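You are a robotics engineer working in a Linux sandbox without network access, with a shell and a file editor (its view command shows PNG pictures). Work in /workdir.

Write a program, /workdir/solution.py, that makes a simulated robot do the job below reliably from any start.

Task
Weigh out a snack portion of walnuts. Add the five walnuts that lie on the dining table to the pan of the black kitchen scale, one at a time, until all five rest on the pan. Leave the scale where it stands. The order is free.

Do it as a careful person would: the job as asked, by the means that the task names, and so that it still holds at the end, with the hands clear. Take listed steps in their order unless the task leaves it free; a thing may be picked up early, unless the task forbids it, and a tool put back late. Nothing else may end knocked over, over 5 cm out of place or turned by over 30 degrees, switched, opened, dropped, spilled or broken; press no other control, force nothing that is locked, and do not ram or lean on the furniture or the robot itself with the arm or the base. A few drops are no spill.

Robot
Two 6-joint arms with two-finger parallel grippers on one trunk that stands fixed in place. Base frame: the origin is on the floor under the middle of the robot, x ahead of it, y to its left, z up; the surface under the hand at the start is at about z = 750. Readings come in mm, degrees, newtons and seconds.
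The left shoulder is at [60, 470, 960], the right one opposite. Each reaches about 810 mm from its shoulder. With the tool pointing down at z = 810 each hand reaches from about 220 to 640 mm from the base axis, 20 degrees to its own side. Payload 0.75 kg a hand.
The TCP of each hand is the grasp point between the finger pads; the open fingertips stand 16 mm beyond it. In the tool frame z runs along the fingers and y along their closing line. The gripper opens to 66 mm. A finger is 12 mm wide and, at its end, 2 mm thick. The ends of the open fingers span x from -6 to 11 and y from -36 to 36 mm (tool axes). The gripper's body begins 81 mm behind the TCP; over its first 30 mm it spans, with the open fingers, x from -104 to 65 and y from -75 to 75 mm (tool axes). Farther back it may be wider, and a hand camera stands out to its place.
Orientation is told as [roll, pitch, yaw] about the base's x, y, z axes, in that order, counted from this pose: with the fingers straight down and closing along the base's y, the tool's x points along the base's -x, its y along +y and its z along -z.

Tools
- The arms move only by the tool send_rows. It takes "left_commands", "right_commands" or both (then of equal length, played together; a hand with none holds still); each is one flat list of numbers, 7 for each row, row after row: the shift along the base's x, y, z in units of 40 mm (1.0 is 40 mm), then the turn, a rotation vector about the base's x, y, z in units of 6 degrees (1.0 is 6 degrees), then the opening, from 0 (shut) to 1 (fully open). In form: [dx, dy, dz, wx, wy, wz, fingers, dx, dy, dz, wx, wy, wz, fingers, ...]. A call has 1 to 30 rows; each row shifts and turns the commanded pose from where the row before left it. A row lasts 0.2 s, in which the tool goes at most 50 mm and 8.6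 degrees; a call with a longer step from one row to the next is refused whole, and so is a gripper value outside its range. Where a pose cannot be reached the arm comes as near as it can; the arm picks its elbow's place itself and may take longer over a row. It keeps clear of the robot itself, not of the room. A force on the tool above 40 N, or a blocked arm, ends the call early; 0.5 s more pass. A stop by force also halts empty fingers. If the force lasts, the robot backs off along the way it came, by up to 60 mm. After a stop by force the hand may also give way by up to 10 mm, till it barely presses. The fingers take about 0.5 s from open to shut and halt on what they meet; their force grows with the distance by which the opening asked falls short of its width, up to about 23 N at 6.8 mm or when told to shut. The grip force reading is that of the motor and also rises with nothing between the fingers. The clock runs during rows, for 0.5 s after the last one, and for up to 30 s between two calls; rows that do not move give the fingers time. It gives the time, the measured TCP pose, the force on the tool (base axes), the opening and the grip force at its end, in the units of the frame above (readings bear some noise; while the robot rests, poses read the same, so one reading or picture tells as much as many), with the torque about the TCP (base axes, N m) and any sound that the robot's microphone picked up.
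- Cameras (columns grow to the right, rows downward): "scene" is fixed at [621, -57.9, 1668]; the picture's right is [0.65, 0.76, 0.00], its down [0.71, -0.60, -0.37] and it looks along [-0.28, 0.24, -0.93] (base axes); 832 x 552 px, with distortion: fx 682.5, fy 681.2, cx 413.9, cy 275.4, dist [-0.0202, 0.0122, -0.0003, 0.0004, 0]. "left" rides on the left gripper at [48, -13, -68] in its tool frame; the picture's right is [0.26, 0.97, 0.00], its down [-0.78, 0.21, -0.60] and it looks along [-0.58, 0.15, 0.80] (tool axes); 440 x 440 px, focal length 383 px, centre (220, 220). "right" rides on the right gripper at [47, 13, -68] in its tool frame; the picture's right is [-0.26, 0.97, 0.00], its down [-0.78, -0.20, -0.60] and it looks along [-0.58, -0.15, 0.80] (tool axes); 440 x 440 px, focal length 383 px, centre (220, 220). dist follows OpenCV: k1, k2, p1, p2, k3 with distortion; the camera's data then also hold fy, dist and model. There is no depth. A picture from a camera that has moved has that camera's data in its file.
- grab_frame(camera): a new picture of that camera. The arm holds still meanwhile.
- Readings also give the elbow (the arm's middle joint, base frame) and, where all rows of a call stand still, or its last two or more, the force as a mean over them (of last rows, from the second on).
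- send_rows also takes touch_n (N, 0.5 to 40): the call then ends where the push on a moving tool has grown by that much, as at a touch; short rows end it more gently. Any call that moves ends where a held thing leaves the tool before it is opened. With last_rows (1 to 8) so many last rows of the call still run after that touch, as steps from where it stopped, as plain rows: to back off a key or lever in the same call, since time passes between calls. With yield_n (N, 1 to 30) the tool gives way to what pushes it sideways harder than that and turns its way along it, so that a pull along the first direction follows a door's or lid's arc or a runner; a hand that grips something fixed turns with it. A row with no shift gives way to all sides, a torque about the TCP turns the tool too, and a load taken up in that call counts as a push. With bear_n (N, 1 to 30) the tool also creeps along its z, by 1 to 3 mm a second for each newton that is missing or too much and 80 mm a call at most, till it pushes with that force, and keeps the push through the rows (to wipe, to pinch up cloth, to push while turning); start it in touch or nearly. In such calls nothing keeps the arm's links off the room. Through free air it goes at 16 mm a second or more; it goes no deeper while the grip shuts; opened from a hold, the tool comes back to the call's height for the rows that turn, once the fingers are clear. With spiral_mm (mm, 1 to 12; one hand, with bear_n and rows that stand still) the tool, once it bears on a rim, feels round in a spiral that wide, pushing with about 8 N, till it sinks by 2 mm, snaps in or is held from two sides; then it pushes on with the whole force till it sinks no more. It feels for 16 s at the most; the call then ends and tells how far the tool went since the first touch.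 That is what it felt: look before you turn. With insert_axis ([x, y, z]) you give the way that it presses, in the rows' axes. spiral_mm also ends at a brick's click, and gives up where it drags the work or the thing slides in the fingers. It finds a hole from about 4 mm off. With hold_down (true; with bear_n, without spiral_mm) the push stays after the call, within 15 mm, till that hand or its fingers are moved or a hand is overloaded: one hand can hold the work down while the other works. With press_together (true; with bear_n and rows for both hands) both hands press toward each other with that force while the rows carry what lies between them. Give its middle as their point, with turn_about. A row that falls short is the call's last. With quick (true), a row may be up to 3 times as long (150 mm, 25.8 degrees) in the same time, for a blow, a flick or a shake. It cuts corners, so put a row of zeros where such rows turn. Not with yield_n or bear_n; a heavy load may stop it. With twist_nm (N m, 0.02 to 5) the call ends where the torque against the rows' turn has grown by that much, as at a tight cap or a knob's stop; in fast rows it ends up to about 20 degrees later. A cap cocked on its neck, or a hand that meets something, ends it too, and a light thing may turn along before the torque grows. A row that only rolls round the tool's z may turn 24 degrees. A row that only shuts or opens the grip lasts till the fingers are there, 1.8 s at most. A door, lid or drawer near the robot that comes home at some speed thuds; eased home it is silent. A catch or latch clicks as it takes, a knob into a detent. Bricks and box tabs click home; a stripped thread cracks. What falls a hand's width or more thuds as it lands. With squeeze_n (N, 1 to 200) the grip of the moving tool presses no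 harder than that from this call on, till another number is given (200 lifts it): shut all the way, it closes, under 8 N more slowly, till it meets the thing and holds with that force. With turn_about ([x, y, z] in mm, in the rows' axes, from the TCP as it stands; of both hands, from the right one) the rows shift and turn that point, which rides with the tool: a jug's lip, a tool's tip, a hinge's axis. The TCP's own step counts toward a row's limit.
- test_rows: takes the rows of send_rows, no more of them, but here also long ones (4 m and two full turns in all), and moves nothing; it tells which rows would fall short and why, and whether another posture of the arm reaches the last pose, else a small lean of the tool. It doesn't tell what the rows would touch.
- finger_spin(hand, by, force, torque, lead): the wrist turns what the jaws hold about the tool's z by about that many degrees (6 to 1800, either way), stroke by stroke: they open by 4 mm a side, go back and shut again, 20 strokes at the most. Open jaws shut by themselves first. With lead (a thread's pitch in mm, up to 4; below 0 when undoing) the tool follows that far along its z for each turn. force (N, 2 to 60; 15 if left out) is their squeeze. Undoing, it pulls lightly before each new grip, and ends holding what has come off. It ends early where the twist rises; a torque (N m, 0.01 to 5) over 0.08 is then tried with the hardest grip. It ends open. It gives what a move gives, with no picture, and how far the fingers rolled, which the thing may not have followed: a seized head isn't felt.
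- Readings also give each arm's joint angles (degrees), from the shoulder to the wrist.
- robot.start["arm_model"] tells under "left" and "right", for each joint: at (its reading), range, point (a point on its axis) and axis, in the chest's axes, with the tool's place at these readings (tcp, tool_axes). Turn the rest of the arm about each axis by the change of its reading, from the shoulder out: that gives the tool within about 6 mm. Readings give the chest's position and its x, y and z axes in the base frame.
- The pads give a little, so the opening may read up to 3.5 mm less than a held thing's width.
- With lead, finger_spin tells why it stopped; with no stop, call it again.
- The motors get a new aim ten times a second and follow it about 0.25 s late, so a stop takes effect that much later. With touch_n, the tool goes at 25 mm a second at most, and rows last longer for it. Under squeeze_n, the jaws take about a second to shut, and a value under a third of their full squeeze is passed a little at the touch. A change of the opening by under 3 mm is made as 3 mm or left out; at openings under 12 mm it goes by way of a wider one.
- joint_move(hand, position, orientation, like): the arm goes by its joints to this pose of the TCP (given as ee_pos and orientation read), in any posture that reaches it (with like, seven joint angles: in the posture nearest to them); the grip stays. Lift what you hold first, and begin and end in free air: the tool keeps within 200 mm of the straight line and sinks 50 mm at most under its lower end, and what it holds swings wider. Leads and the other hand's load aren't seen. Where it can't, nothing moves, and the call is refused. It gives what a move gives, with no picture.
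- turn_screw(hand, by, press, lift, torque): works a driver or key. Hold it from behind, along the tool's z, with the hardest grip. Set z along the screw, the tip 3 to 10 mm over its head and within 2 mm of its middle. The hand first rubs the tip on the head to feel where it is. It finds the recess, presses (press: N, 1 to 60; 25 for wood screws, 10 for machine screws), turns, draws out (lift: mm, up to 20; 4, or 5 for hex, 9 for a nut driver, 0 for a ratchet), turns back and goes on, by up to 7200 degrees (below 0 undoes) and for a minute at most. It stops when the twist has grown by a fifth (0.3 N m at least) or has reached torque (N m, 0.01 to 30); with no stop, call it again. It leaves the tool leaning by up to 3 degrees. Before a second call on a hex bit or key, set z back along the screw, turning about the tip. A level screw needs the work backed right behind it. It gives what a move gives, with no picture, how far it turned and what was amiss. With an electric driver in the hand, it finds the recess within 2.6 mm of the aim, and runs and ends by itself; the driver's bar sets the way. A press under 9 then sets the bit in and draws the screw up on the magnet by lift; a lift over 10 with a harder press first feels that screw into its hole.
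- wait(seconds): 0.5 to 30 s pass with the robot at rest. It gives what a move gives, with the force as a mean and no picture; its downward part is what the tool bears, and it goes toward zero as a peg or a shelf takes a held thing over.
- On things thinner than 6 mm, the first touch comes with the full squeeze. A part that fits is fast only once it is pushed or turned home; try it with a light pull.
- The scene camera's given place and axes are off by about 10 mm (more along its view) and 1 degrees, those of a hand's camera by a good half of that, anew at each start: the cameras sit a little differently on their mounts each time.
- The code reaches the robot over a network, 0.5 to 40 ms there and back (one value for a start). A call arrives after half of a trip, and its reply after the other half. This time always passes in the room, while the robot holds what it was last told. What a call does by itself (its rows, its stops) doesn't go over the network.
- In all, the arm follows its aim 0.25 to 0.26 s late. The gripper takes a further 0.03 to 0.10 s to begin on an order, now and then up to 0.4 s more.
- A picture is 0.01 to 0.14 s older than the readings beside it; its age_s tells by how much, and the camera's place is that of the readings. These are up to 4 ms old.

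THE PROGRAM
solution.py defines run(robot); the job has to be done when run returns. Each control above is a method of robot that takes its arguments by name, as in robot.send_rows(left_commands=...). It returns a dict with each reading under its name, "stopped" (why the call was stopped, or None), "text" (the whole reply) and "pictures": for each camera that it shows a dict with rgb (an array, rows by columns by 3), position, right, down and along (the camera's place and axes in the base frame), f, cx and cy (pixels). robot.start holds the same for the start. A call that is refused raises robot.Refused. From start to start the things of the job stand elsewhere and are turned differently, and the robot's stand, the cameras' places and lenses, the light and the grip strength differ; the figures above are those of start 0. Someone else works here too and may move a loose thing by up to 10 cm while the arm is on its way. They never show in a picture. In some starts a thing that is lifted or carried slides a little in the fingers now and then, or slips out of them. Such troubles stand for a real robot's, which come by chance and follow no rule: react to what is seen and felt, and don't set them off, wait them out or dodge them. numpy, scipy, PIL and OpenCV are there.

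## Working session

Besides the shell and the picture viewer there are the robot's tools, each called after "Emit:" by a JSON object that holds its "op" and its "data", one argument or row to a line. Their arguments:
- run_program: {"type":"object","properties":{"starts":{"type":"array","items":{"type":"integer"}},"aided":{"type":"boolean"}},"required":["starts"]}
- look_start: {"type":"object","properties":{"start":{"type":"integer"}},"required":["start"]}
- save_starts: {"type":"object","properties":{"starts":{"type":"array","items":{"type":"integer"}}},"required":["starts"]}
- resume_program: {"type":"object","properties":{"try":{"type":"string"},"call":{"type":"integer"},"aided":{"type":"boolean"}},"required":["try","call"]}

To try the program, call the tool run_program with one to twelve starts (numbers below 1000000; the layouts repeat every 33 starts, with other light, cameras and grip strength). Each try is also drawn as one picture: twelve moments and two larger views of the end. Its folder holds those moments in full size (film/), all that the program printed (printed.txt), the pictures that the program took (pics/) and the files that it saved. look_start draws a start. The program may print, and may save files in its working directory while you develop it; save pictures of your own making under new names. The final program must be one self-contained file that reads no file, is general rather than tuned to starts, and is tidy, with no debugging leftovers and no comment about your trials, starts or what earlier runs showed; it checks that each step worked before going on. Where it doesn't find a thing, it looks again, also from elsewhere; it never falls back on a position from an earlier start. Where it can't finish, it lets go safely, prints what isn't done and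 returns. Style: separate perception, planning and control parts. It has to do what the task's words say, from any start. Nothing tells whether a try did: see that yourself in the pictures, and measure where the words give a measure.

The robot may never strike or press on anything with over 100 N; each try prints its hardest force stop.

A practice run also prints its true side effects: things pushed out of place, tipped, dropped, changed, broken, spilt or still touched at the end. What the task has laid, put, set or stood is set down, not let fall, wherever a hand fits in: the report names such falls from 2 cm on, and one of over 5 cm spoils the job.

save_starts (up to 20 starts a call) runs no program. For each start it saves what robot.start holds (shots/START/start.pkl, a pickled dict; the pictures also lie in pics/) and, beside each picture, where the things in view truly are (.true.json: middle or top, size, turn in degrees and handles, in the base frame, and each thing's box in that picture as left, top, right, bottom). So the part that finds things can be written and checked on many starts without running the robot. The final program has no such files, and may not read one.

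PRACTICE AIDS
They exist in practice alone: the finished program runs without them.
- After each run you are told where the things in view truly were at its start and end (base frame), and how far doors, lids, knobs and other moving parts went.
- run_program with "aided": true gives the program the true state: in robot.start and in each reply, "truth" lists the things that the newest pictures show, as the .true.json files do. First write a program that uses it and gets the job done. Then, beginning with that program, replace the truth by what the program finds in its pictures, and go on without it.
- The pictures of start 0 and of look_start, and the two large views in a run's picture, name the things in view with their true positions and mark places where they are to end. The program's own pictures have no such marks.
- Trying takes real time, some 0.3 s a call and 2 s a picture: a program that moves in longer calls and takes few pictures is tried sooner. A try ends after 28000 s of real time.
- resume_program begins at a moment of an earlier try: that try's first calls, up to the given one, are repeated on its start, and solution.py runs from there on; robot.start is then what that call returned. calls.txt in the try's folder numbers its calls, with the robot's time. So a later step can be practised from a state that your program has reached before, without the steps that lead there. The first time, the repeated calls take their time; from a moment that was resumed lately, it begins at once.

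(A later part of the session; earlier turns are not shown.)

View /workdir/my/a.png

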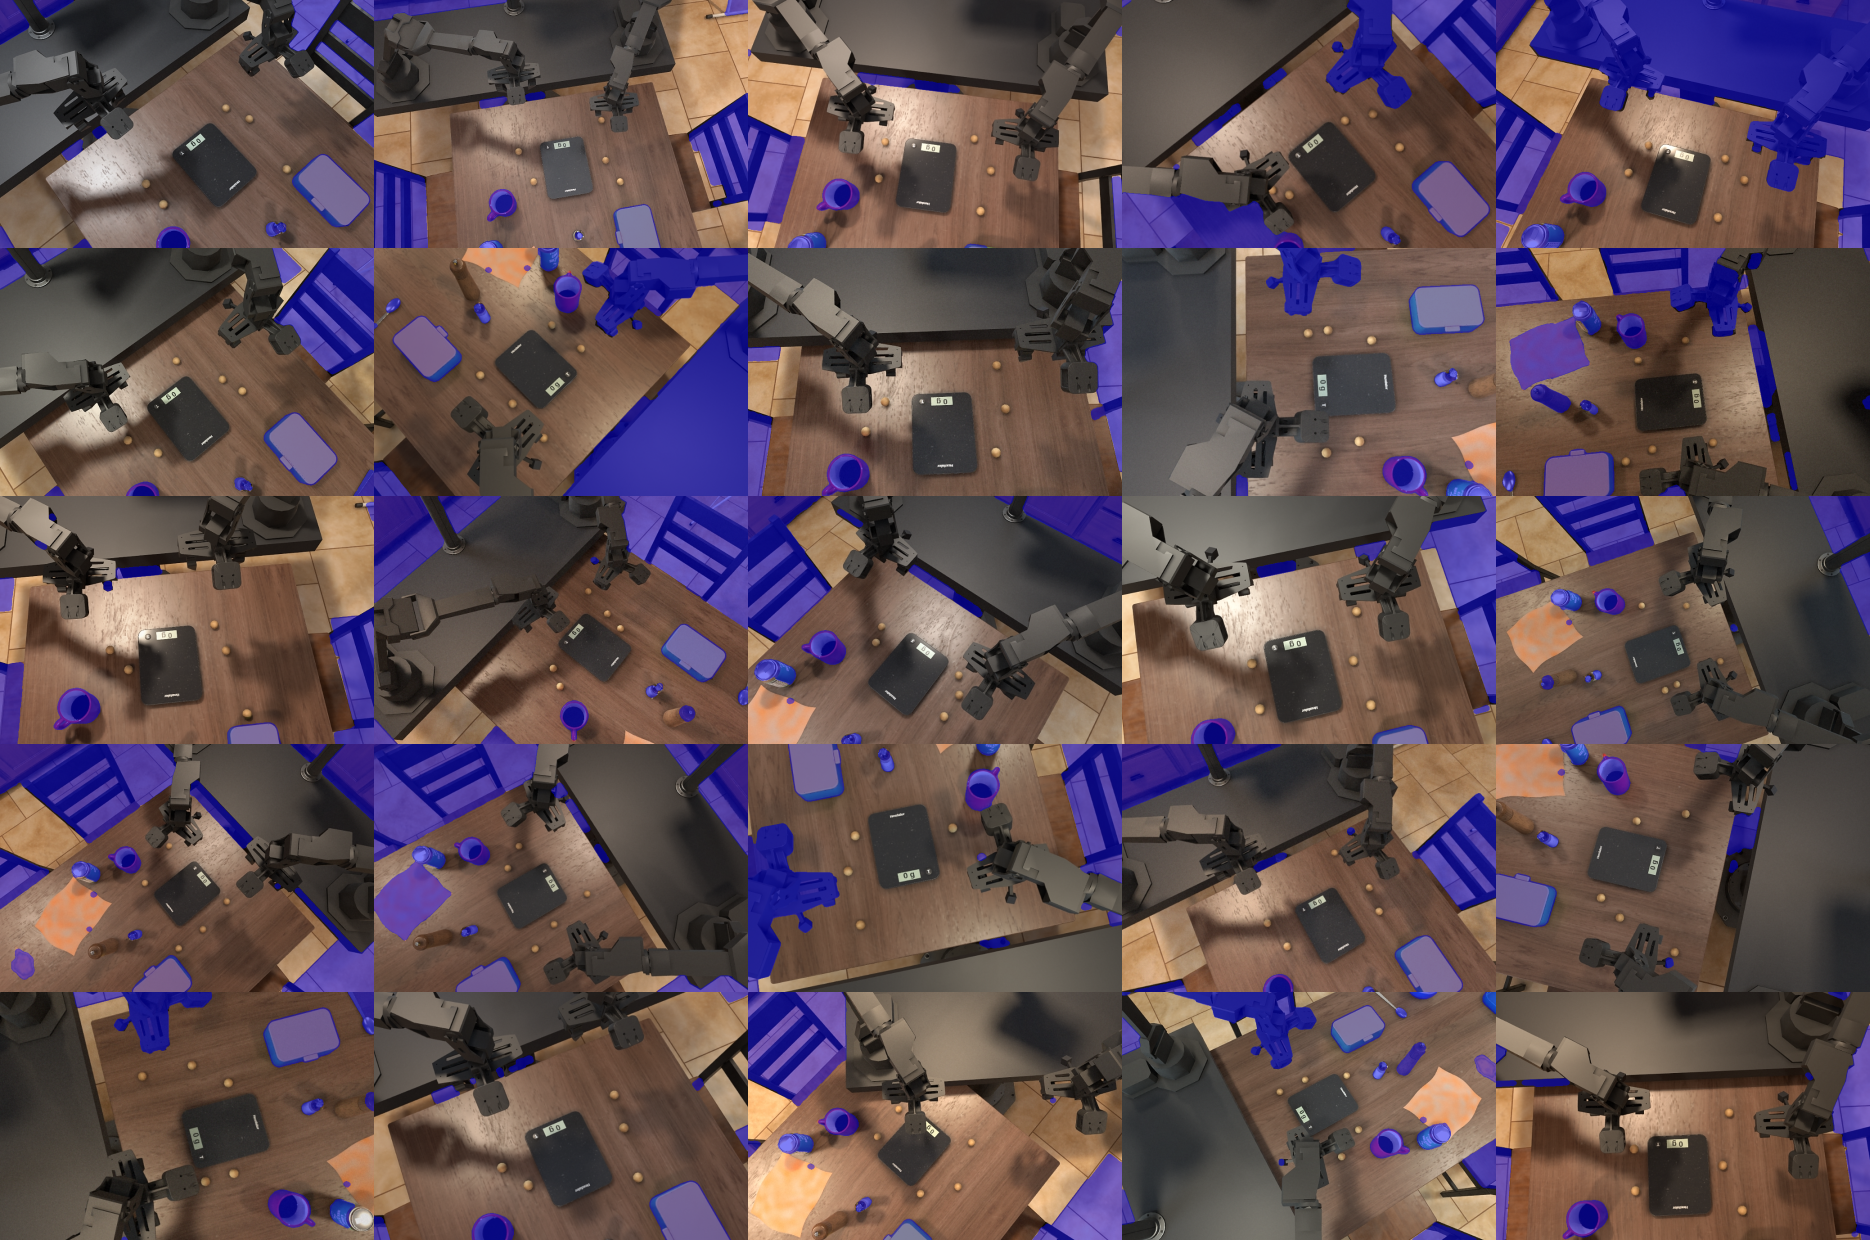

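```bash
cd /workdir; ls; ls my runs; wc -l core.py; sed -n 1,420p core.py
```

```text
core.py
my
pics
runs
shots
solution.py
start0
my:
a.png
an1.py
an10.py
an11.py
an2.py
an3.py
an4.py
an5.py
an6.py
an7.py
an8.py
an9.py
b.png
kin.py
m0.png
m1.png
m2.png
m3.png
m4.png
mont.py
per.py
t1.py
t2.py
truth.py

runs:
003_start0
004_start2
004_start35
1111 core.py
"""Puts the five walnuts on the pan of the kitchen scale, one at a time.

Perception   finds walnuts, the scale, other things and the fingertips in pictures.
Estimation   fits the cameras' and arms' errors and the walnuts' places to all sightings.
Planning     chooses the arm, the hand's attitude, the place on the pan and the way there.
Control      moves the soft, sticky arms to a pose and works the fingers.
Task         runs survey, pick and place, and checks every step.

Lengths are in mm and angles in radians. A pose is (position, rotation matrix) in the base frame.
"""
import copy
import itertools
from dataclasses import dataclass

import cv2
import numpy as np
from scipy import ndimage
from scipy.optimize import least_squares, minimize
from scipy.spatial.transform import Rotation

SIDES = ("left", "right")
UP = np.array([0.0, 0.0, 1.0])
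TOOL_DOWN = np.diag([-1.0, 1.0, -1.0])

WALNUTS = 5
WALNUT_RADIUS = 13.0
WALNUT_HALF_HEIGHT = 11.0
OUTLINE_RADIUS = 12.7

TABLE_Z = 750.0
PAN_Z = TABLE_Z + 18.0

# In the scale's own axes: from its middle, away from the display and across.
SCALE_HALF = np.array([110.0, 85.0])
PAN_MIDDLE, PAN_HALF = np.array([18.0, 0.0]), np.array([70.0, 73.0])
DISPLAY_MIDDLE, DISPLAY_HALF = np.array([-87.0, 0.0]), np.array([13.0, 30.0])
TARE_BUTTON = np.array([-86.0, -55.0])

# In the tool's axes.
FULL_OPENING = 66.0
TIP_X, TIP_Z, TIP_HALF_WIDTH = 2.8, 16.0, 5.0


def unit(v):
    return v / np.linalg.norm(v, axis=-1, keepdims=True)


def turned(rotvec):
    return Rotation.from_rotvec(rotvec).as_matrix()


def turn_between(start, end):
    return Rotation.from_matrix(end @ start.T).as_rotvec()


def box_distance(points, half):
    """Signed distance from a box that is centred on the origin."""
    beyond = np.abs(points) - half
    return np.linalg.norm(np.maximum(beyond, 0), axis=-1) + np.minimum(beyond.max(axis=-1), 0)


def with_height(xy, z):
    xy = np.asarray(xy, float)
    return np.concatenate([xy, np.full_like(xy[..., :1], z)], axis=-1)


def grid(xs, ys):
    return np.stack(np.meshgrid(xs, ys, indexing="ij"), axis=-1)


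# ---------------------------------------------------------------- perception

def sample(image, px):
    """Bilinear samples of an image at a two-dimensional array of pixel positions."""
    px = np.clip(px, -1e4, 1e4).astype(np.float32)
    return cv2.remap(image, px[..., 0], px[..., 1], cv2.INTER_LINEAR, borderMode=cv2.BORDER_REPLICATE)


class View:
    """One picture: its camera model, and colour ratios that shadows hardly change."""

    def __init__(self, picture):
        rgb = np.asarray(picture["rgb"], np.float32)
        self.size = np.array(rgb.shape[1::-1])
        self.position = np.array(picture["position"], float)
        self.axes = np.column_stack([picture["right"], picture["down"], picture["along"]]).astype(float)
        self.focal = np.array([picture["f"], picture.get("fy", picture["f"])], float)
        self.centre = np.array([picture["cx"], picture["cy"]], float) - 0.5
        self.dist = np.array(picture.get("dist", np.zeros(5)), float)
        log = np.log(cv2.GaussianBlur(rgb, (0, 0), 0.8) + 4.0)
        self.light = log.mean(axis=2)
        self.red = log[..., 0] - log[..., 1]
        self.warm = log[..., 1] - log[..., 2]
        self.brown = self.red + self.warm
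        self.yellow = self.warm - 0.8 * self.red

    def placed(self, position, axes):
        """The same picture with its camera in another place."""
        view = copy.copy(self)
        view.position, view.axes = position, axes
        return view

    def _distortion(self, xy):
        k1, k2, p1, p2, k3 = self.dist
        x, y = xy[..., 0], xy[..., 1]
        r2 = np.minimum(x * x + y * y, 1.5)
        radial = r2 * (k1 + r2 * (k2 + r2 * k3))
        return np.stack([x * radial + 2 * p1 * x * y + p2 * (r2 + 2 * x * x),
                         y * radial + 2 * p2 * x * y + p1 * (r2 + 2 * y * y)], axis=-1)

    def project(self, points):
        local = (points - self.position) @ self.axes
        xy = local[..., :2] / np.maximum(local[..., 2:], 1e-3)
        return (xy + self._distortion(xy)) * self.focal + self.centre

    def rays(self, px):
        xy = seen = (px - self.centre) / self.focal
        for _ in range(4):
            xy = seen - self._distortion(xy)
        return unit(with_height(xy, 1.0) @ self.axes.T)

    def on_level(self, px, z):
        rays = self.rays(px)
        return self.position + rays * (z - self.position[2]) / np.minimum(rays[..., 2:], -1e-3)

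    def shows(self, px, margin=0):
        return np.all((px >= margin) & (px <= self.size - 1 - margin), axis=-1)


@dataclass
class Sighting:
    """A walnut's outline in one picture."""
    pixel: np.ndarray
    radius: float
    local: np.ndarray  # its middle in the camera's axes, with the distance judged from its size
    support: float  # the share of the outline that was seen


def blob_candidates(view, smallest, largest):
    """Middles and radii of patches that are yellower than what is around them."""
    plausible = (view.red > 0.0) & (view.warm < 0.75) & (view.light > 3.0)
    level = np.median(view.yellow[plausible]) if plausible.any() else 0.0
    tan = np.where(plausible, np.clip(view.yellow, level - 0.1, level + 0.3), level).astype(np.float32)
    found = []
    for radius in np.geomspace(smallest, largest, 2 + int(4 * np.log(largest / smallest))):
        step = max(1, int(radius / 5))
        small = cv2.resize(tan, None, fx=1 / step, fy=1 / step, interpolation=cv2.INTER_AREA)
        r = radius / step
        response = cv2.GaussianBlur(small, (0, 0), 0.5 * r) - cv2.GaussianBlur(small, (0, 0), r)
        peak = cv2.dilate(response, np.ones((2 * int(r) + 1,) * 2, np.uint8))
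        for row, col in np.argwhere((response >= peak) & (response > 0.03)):
            found.append((response[row, col], (np.array([col, row]) + 0.5) * step - 0.5, radius))
    kept = []
    for _, pixel, radius in sorted(found, key=lambda blob: -blob[0])[:400]:
        if all(np.hypot(*(pixel - p)) > 0.5 * r or not 0.7 < radius / r < 1.4 for p, r in kept):
            kept.append((pixel, radius))
    return kept[:100]


def trace_outline(view, pixel, radius, count=48):
    """The points around a tan blob at which its colour ends; none for a blob of another colour."""
    angle = np.linspace(0, 2 * np.pi, count, endpoint=False)
    way = np.stack([np.cos(angle), np.sin(angle)], axis=-1)
    step, span, core = 0.025 * radius, 8, 22
    px = pixel + way[:, None] * (step * np.arange(72))[:, None]
    yellow, red, warm = (sample(channel, px) for channel in (view.yellow, view.red, view.warm))
    own_yellow, own_red, own_warm = (np.median(channel[:, :core]) for channel in (yellow, red, warm))
    if not (0.02 < own_red < 0.5 and 0.18 < own_warm < 0.7):
        return np.empty((0, 2))
    change = np.maximum(np.abs(yellow - own_yellow), np.abs(red - own_red) - 0.1)
    total = np.cumsum(cv2.GaussianBlur(np.minimum(change, 0.25), (0, 0), sigmaX=1.5, sigmaY=0.3), axis=1)
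    rise = (total[:, 2 * span:] - 2 * total[:, span:-span] + total[:, :-2 * span]) / span
    rise[:, :core - span] = 0
    edge = pixel + way * ((rise.argmax(axis=1) + span + 0.5) * step)[:, None]
    return edge[(rise.max(axis=1) > 0.045) & view.shows(edge, 2)]


def fit_cone(rays, slack):
    """Axis, half angle and members of the cone on which most of the rays lie."""
    order = np.random.default_rng(0).permuted(np.tile(np.arange(len(rays)), (60, 1)), axis=1)
    a, b, c = rays[order[:, :3].T]
    axes = unit(np.cross(b - a, c - a) + 1e-15)
    angles = np.arccos(np.minimum(np.abs(rays @ axes.T), 1))
    miss = np.abs(angles - angles[order[:, 0], np.arange(len(order))])
    members = miss[:, np.minimum(miss, slack).sum(axis=0).argmin()] < slack
    for _ in range(2):
        cone = np.linalg.lstsq(rays[members], np.ones(members.sum()), rcond=None)[0]
        half = np.arccos(min(1 / np.linalg.norm(cone), 1 - 1e-9))
        members = np.abs(np.arccos(np.clip(rays @ unit(cone), -1, 1)) - half) < slack
        if members.sum() < 3:
            break
    return unit(cone), half, members


def fit_walnut(view, pixel, radius, count=48):
    """Fits the outline of a squat ball to a blob, in a space stretched to make it round."""
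    stretch = np.array([1.0, 1.0, WALNUT_RADIUS / WALNUT_HALF_HEIGHT])
    for _ in range(3):
        edge = trace_outline(view, pixel, radius, count)
        if len(edge) < 0.4 * count:
            return None
        axis, half, members = fit_cone(unit(view.rays(edge) * stretch), (0.06 * radius + 0.5) / view.focal[0])
        if members.sum() < count / 3:
            return None
        offset = axis * OUTLINE_RADIUS / np.sin(half) / stretch
        pixel, before = view.project(view.position + offset), radius
        radius = np.linalg.norm(edge[members] - pixel, axis=1).mean()
        if not 0.55 < radius / before < 1.6:
            return None
    return Sighting(pixel, radius, offset @ view.axes, members.sum() / count)


def find_walnuts(view, nearest, farthest):
    """The walnut outlines between two distances from the camera, the most complete first."""
    size = view.focal[0] * OUTLINE_RADIUS
    fits = (fit_walnut(view, *blob) for blob in blob_candidates(view, size / farthest, size / nearest))
    kept = []
    for fit in sorted((f for f in fits if f and f.support >= 0.58), key=lambda f: -f.support):
        if all(np.hypot(*(fit.pixel - k.pixel)) > 0.8 * max(k.radius, fit.radius) for k in kept):
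            kept.append(fit)
    return kept


@dataclass
class Scale:
    middle: np.ndarray
    heading: float

    @property
    def axes(self):
        return turned(self.heading * UP)[:2, :2]

    def to_base(self, local):
        return self.middle + local @ self.axes.T

    def to_local(self, points):
        return (points[..., :2] - self.middle) @ self.axes

    def covers(self, point):
        return box_distance(self.to_local(point), SCALE_HALF) < 0

    def has_on_pan(self, point):
        return box_distance(self.to_local(point) - PAN_MIDDLE, PAN_HALF) < -WALNUT_RADIUS

    def distance(self, points):
        local = np.concatenate([self.to_local(points), points[..., 2:] - TABLE_Z], axis=-1)
        return box_distance(local, np.append(SCALE_HALF, PAN_Z - TABLE_Z))


def scale_templates(local):
    """Weights that answer to the scale's grey body on wood and to its bright display."""
    def contrast(inside, outside):
        return (inside / inside.sum() - outside / outside.sum()).astype(np.float32)

    rim = box_distance(local, SCALE_HALF - 20) - 20
    window = box_distance(local - DISPLAY_MIDDLE, DISPLAY_HALF)
    return (contrast((rim > -14) & (rim < 0), (rim > 0) & (rim < 14)),
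            contrast(window < 0, (window > 2) & (window < 14) & (rim < 0)))


def find_scale(view):
    """The scale's place and heading, matched in a view from above; None if it does not show."""
    level, cell = (TABLE_Z + PAN_Z) / 2 + 3, 4.0
    cells = grid(np.arange(0, 950, cell), np.arange(-850, 850, cell))
    px = view.project(with_height(cells, level))
    wood = np.median(sample(view.brown, px)[view.shows(px) & (cells[..., 0] > 250)])
    grey = np.clip((wood + 0.1 - view.brown) / 0.5, 0, 1).astype(np.float32)
    grey_map, light_map = sample(grey, px), sample(view.light, px)
    window = grid(*[cell * np.arange(-38, 39)] * 2)
    best = (-np.inf, None)
    for heading in np.radians(np.arange(0, 360, 5)):
        body, display = scale_templates(Scale(np.zeros(2), heading).to_local(window))
        score = cv2.filter2D(grey_map, -1, body) + 0.25 * np.clip(cv2.filter2D(light_map, -1, display), -1, 1)
        index = np.unravel_index(score.argmax(), score.shape)
        best = max(best, (score[index], (*cells[index], heading)), key=lambda match: match[0])

    local = grid(np.arange(-125.0, 126, 2), np.arange(-101.0, 102, 2))
    body, display = scale_templates(local)

    def answer(channel, weights, x):
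        points = with_height(Scale(x[:2], x[2]).to_base(local), level)
        return np.sum(weights * sample(channel, view.project(points)))

    start = np.array(best[1])
    x = minimize(lambda x: -answer(grey, body, x), start, method="Nelder-Mead",
                 options={"initial_simplex": start + np.vstack([np.zeros(3), np.diag([3, 3, 0.04])]),
                          "xatol": 0.2, "fatol": 1e-3}).x
    found = answer(grey, body, x) > 0.25 and answer(view.light, display, x) > 0.15
    return Scale(x[:2], x[2]) if found else None


def find_clutter(view, scale, walnuts):
    """The pixels that show neither bare table nor the scale nor a walnut.

    Glare and shadows change the wood's colour gradually, whereas things have sharp borders.
    """
    sharp = np.zeros(view.brown.shape, bool)
    for channel in (view.brown, view.yellow):
        sharp |= ndimage.gaussian_gradient_magnitude(channel, 1.6) > 0.026
    regions, _ = ndimage.label(~sharp)
    around = grid(*[np.arange(-250.0, 251, 5)] * 2).reshape(-1, 2)
    around = around[np.abs(box_distance(around, SCALE_HALF) - 50) < 30]
    px = view.project(with_height(scale.to_base(around), TABLE_Z))
    cols, rows = np.round(px[view.shows(px)]).astype(int).T
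    votes = np.bincount(regions[rows, cols])
    table = np.isin(regions, 1 + np.flatnonzero(votes[1:] > 0.1 * len(rows)))
    wood = np.median(view.yellow[rows, cols])
    table &= np.abs(cv2.GaussianBlur(view.yellow, (0, 0), 2) - wood) < 0.25

    free = cv2.dilate(table.astype(np.uint8), cv2.getStructuringElement(cv2.MORPH_ELLIPSE, (5, 5)))
    corners = scale.to_base(grid([-1, 1], [-1, 1]).reshape(-1, 2) * (SCALE_HALF + 7))
    outline = view.project(np.vstack([with_height(corners, TABLE_Z), with_height(corners, PAN_Z)]))
    cv2.fillConvexPoly(free, cv2.convexHull(np.round(outline).astype(np.int32)), 1)
    for walnut in walnuts:
        cv2.circle(free, tuple(np.round(walnut.pixel).astype(int).tolist()), int(walnut.radius + 5), 1, -1)
    return cv2.morphologyEx(1 - free, cv2.MORPH_OPEN, cv2.getStructuringElement(cv2.MORPH_ELLIPSE, (13, 13)))


class FingerGauge:
    """Finds how far a hand's camera sits from its stated place, by the open fingers' outline."""

    # Per finger: outer edge, tip and inner edge, each from point to point, with the grip shut.
    EDGES = np.array([
        [[13.0, 12.9, -10], [7.1, 3.4, 16]], [[7.1, -0.2, 16], [-2.4, -0.2, 16]], [[-2.4, -0.2, 16], [-11.5, 2.2, -10]],
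        [[8.0, -3.2, 16], [13.9, -13.0, -10]], [[-1.8, -0.8, 16], [8.0, -0.8, 16]], [[-11.0, -3.4, -10], [-1.8, -0.8, 16]]])

    def __init__(self):
        self.lights = []
        self.offset = None
        self.share = 0.0
        ends = self.EDGES + np.repeat([0.5, -0.5], 3)[:, None, None] * np.array([0, FULL_OPENING, 0])
        along = ends[:, 1] - ends[:, 0]
        self.points = (ends[:, :1] + along[:, None] * np.linspace(0.12, 0.88, 10)[:, None]).reshape(-1, 3)
        self.directions = np.repeat(unit(along), 10, axis=0)

    def add(self, view):
        """Takes a view, placed in the tool's axes, of the fully open fingers."""
        if self.share > 0.9:
            return
        self.lights.append(view.light)
        light = np.max(self.lights, axis=0)
        offset = self._search(view, light)
        for _ in range(3):
            edge, normal, seen = self._trace(view, light, offset)

            def miss(x):
                return np.sum((view.project(self.points - x) - edge) * normal, axis=1)

            offset = least_squares(lambda x: miss(x) * seen, offset, loss="cauchy").x
        fits = (seen & (np.abs(miss(offset)) < 1.2)).reshape(2, -1).sum(axis=1)
        shown = view.shows(edge, 5).reshape(2, -1).sum(axis=1)
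        share = np.min(fits / np.maximum(shown, 20))
        if share > max(self.share, 0.65):
            self.offset, self.share = offset, share

    def _outline(self, view, offset):
        px = view.project(self.points - offset)
        along = unit(view.project(self.points - offset + self.directions) - px)
        return px, np.stack([-along[:, 1], along[:, 0]], axis=-1)

    def _search(self, view, light):
        across = np.arange(-24.0, 24.1)
        offsets = np.stack(np.meshgrid(across, across, np.arange(-27.0, 27.1, 3)), axis=-1).reshape(-1, 3)
        offsets = offsets[np.linalg.norm(offsets, axis=1) < 27] @ view.axes.T
        _, normal = self._outline(view, np.zeros(3))
        px = view.project(self.points - offsets[:, None])
        light = cv2.GaussianBlur(light, (0, 0), 1.5)
        step = np.clip(sample(light, px + 4 * normal) - sample(light, px - 4 * normal), -0.3, 0.5)
        return offsets[np.sum(step * view.shows(px, 4), axis=1).argmax()]

    def _trace(self, view, light, offset):
        px, normal = self._outline(view, offset)
        steps = np.arange(-6, 6.1, 0.25)
        profile = np.exp(sample(light, px[:, None] + normal[:, None] * steps[:, None]))
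        best = (profile[:, 6:] - profile[:, :-6]).argmax(axis=1)
        rows = np.arange(len(px))
        seen = (profile[rows, best + 6] > 1.15 * profile[rows, best]) & view.shows(px, 5)
        return px + normal * steps[best + 3, None], normal, seen


# ---------------------------------------------------------------- kinematics

class Chain:
    """The six working joints of one arm."""

    WORKING = [0, 1, 3, 4, 5, 6]

    def __init__(self, model, chest):
        self.rest = np.radians(model["at"])[self.WORKING]
        self.points = np.array(model["point"])[self.WORKING] + chest
        self.axes = unit(np.array(model["axis"])[self.WORKING])
        self.tcp = np.array(model["tcp"]) + chest
        self.tool = Rotation.from_matrix(np.array(model["tool_axes"]).T).as_matrix()
        self.shoulder, elbow, wrist = self.points[[1, 2, 4]]
        self.upper_arm = np.linalg.norm(elbow - self.shoulder)
        self.forearm = np.linalg.norm(wrist - elbow)
        self.hand = np.linalg.norm(self.tcp - wrist)

    def forward(self, joints):
        """The tool's pose, and its Jacobian (shift over turn)."""
        rotation, shift, axes, points = np.eye(3), np.zeros(3), [], []
        for axis, point, turn in zip(self.axes, self.points, turned(self.axes * (joints - self.rest)[:, None])):
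            axes.append(rotation @ axis)
            points.append(rotation @ point + shift)
            shift = shift + rotation @ (point - turn @ point)
            rotation = rotation @ turn
        tcp = rotation @ self.tcp + shift
        return (tcp, rotation @ self.tool), np.hstack([np.cross(axes, tcp - np.array(points)), axes]).T

    def solve(self, pose, joints):
        """The joint angles for a pose, near those given."""
        weights = np.repeat([1.0, self.hand], 3)
        for _ in range(40):
            (tcp, rotation), jacobian = self.forward(joints)
            error = weights * np.append(pose[0] - tcp, turn_between(rotation, pose[1]))
            if np.linalg.norm(error) < 0.03:
                break
            jacobian = weights[:, None] * jacobian
            step = np.linalg.solve(jacobian.T @ jacobian + 25 * np.eye(6), jacobian.T @ error)
            joints = joints + step / max(1.0, np.abs(step).max() / 0.2)
```

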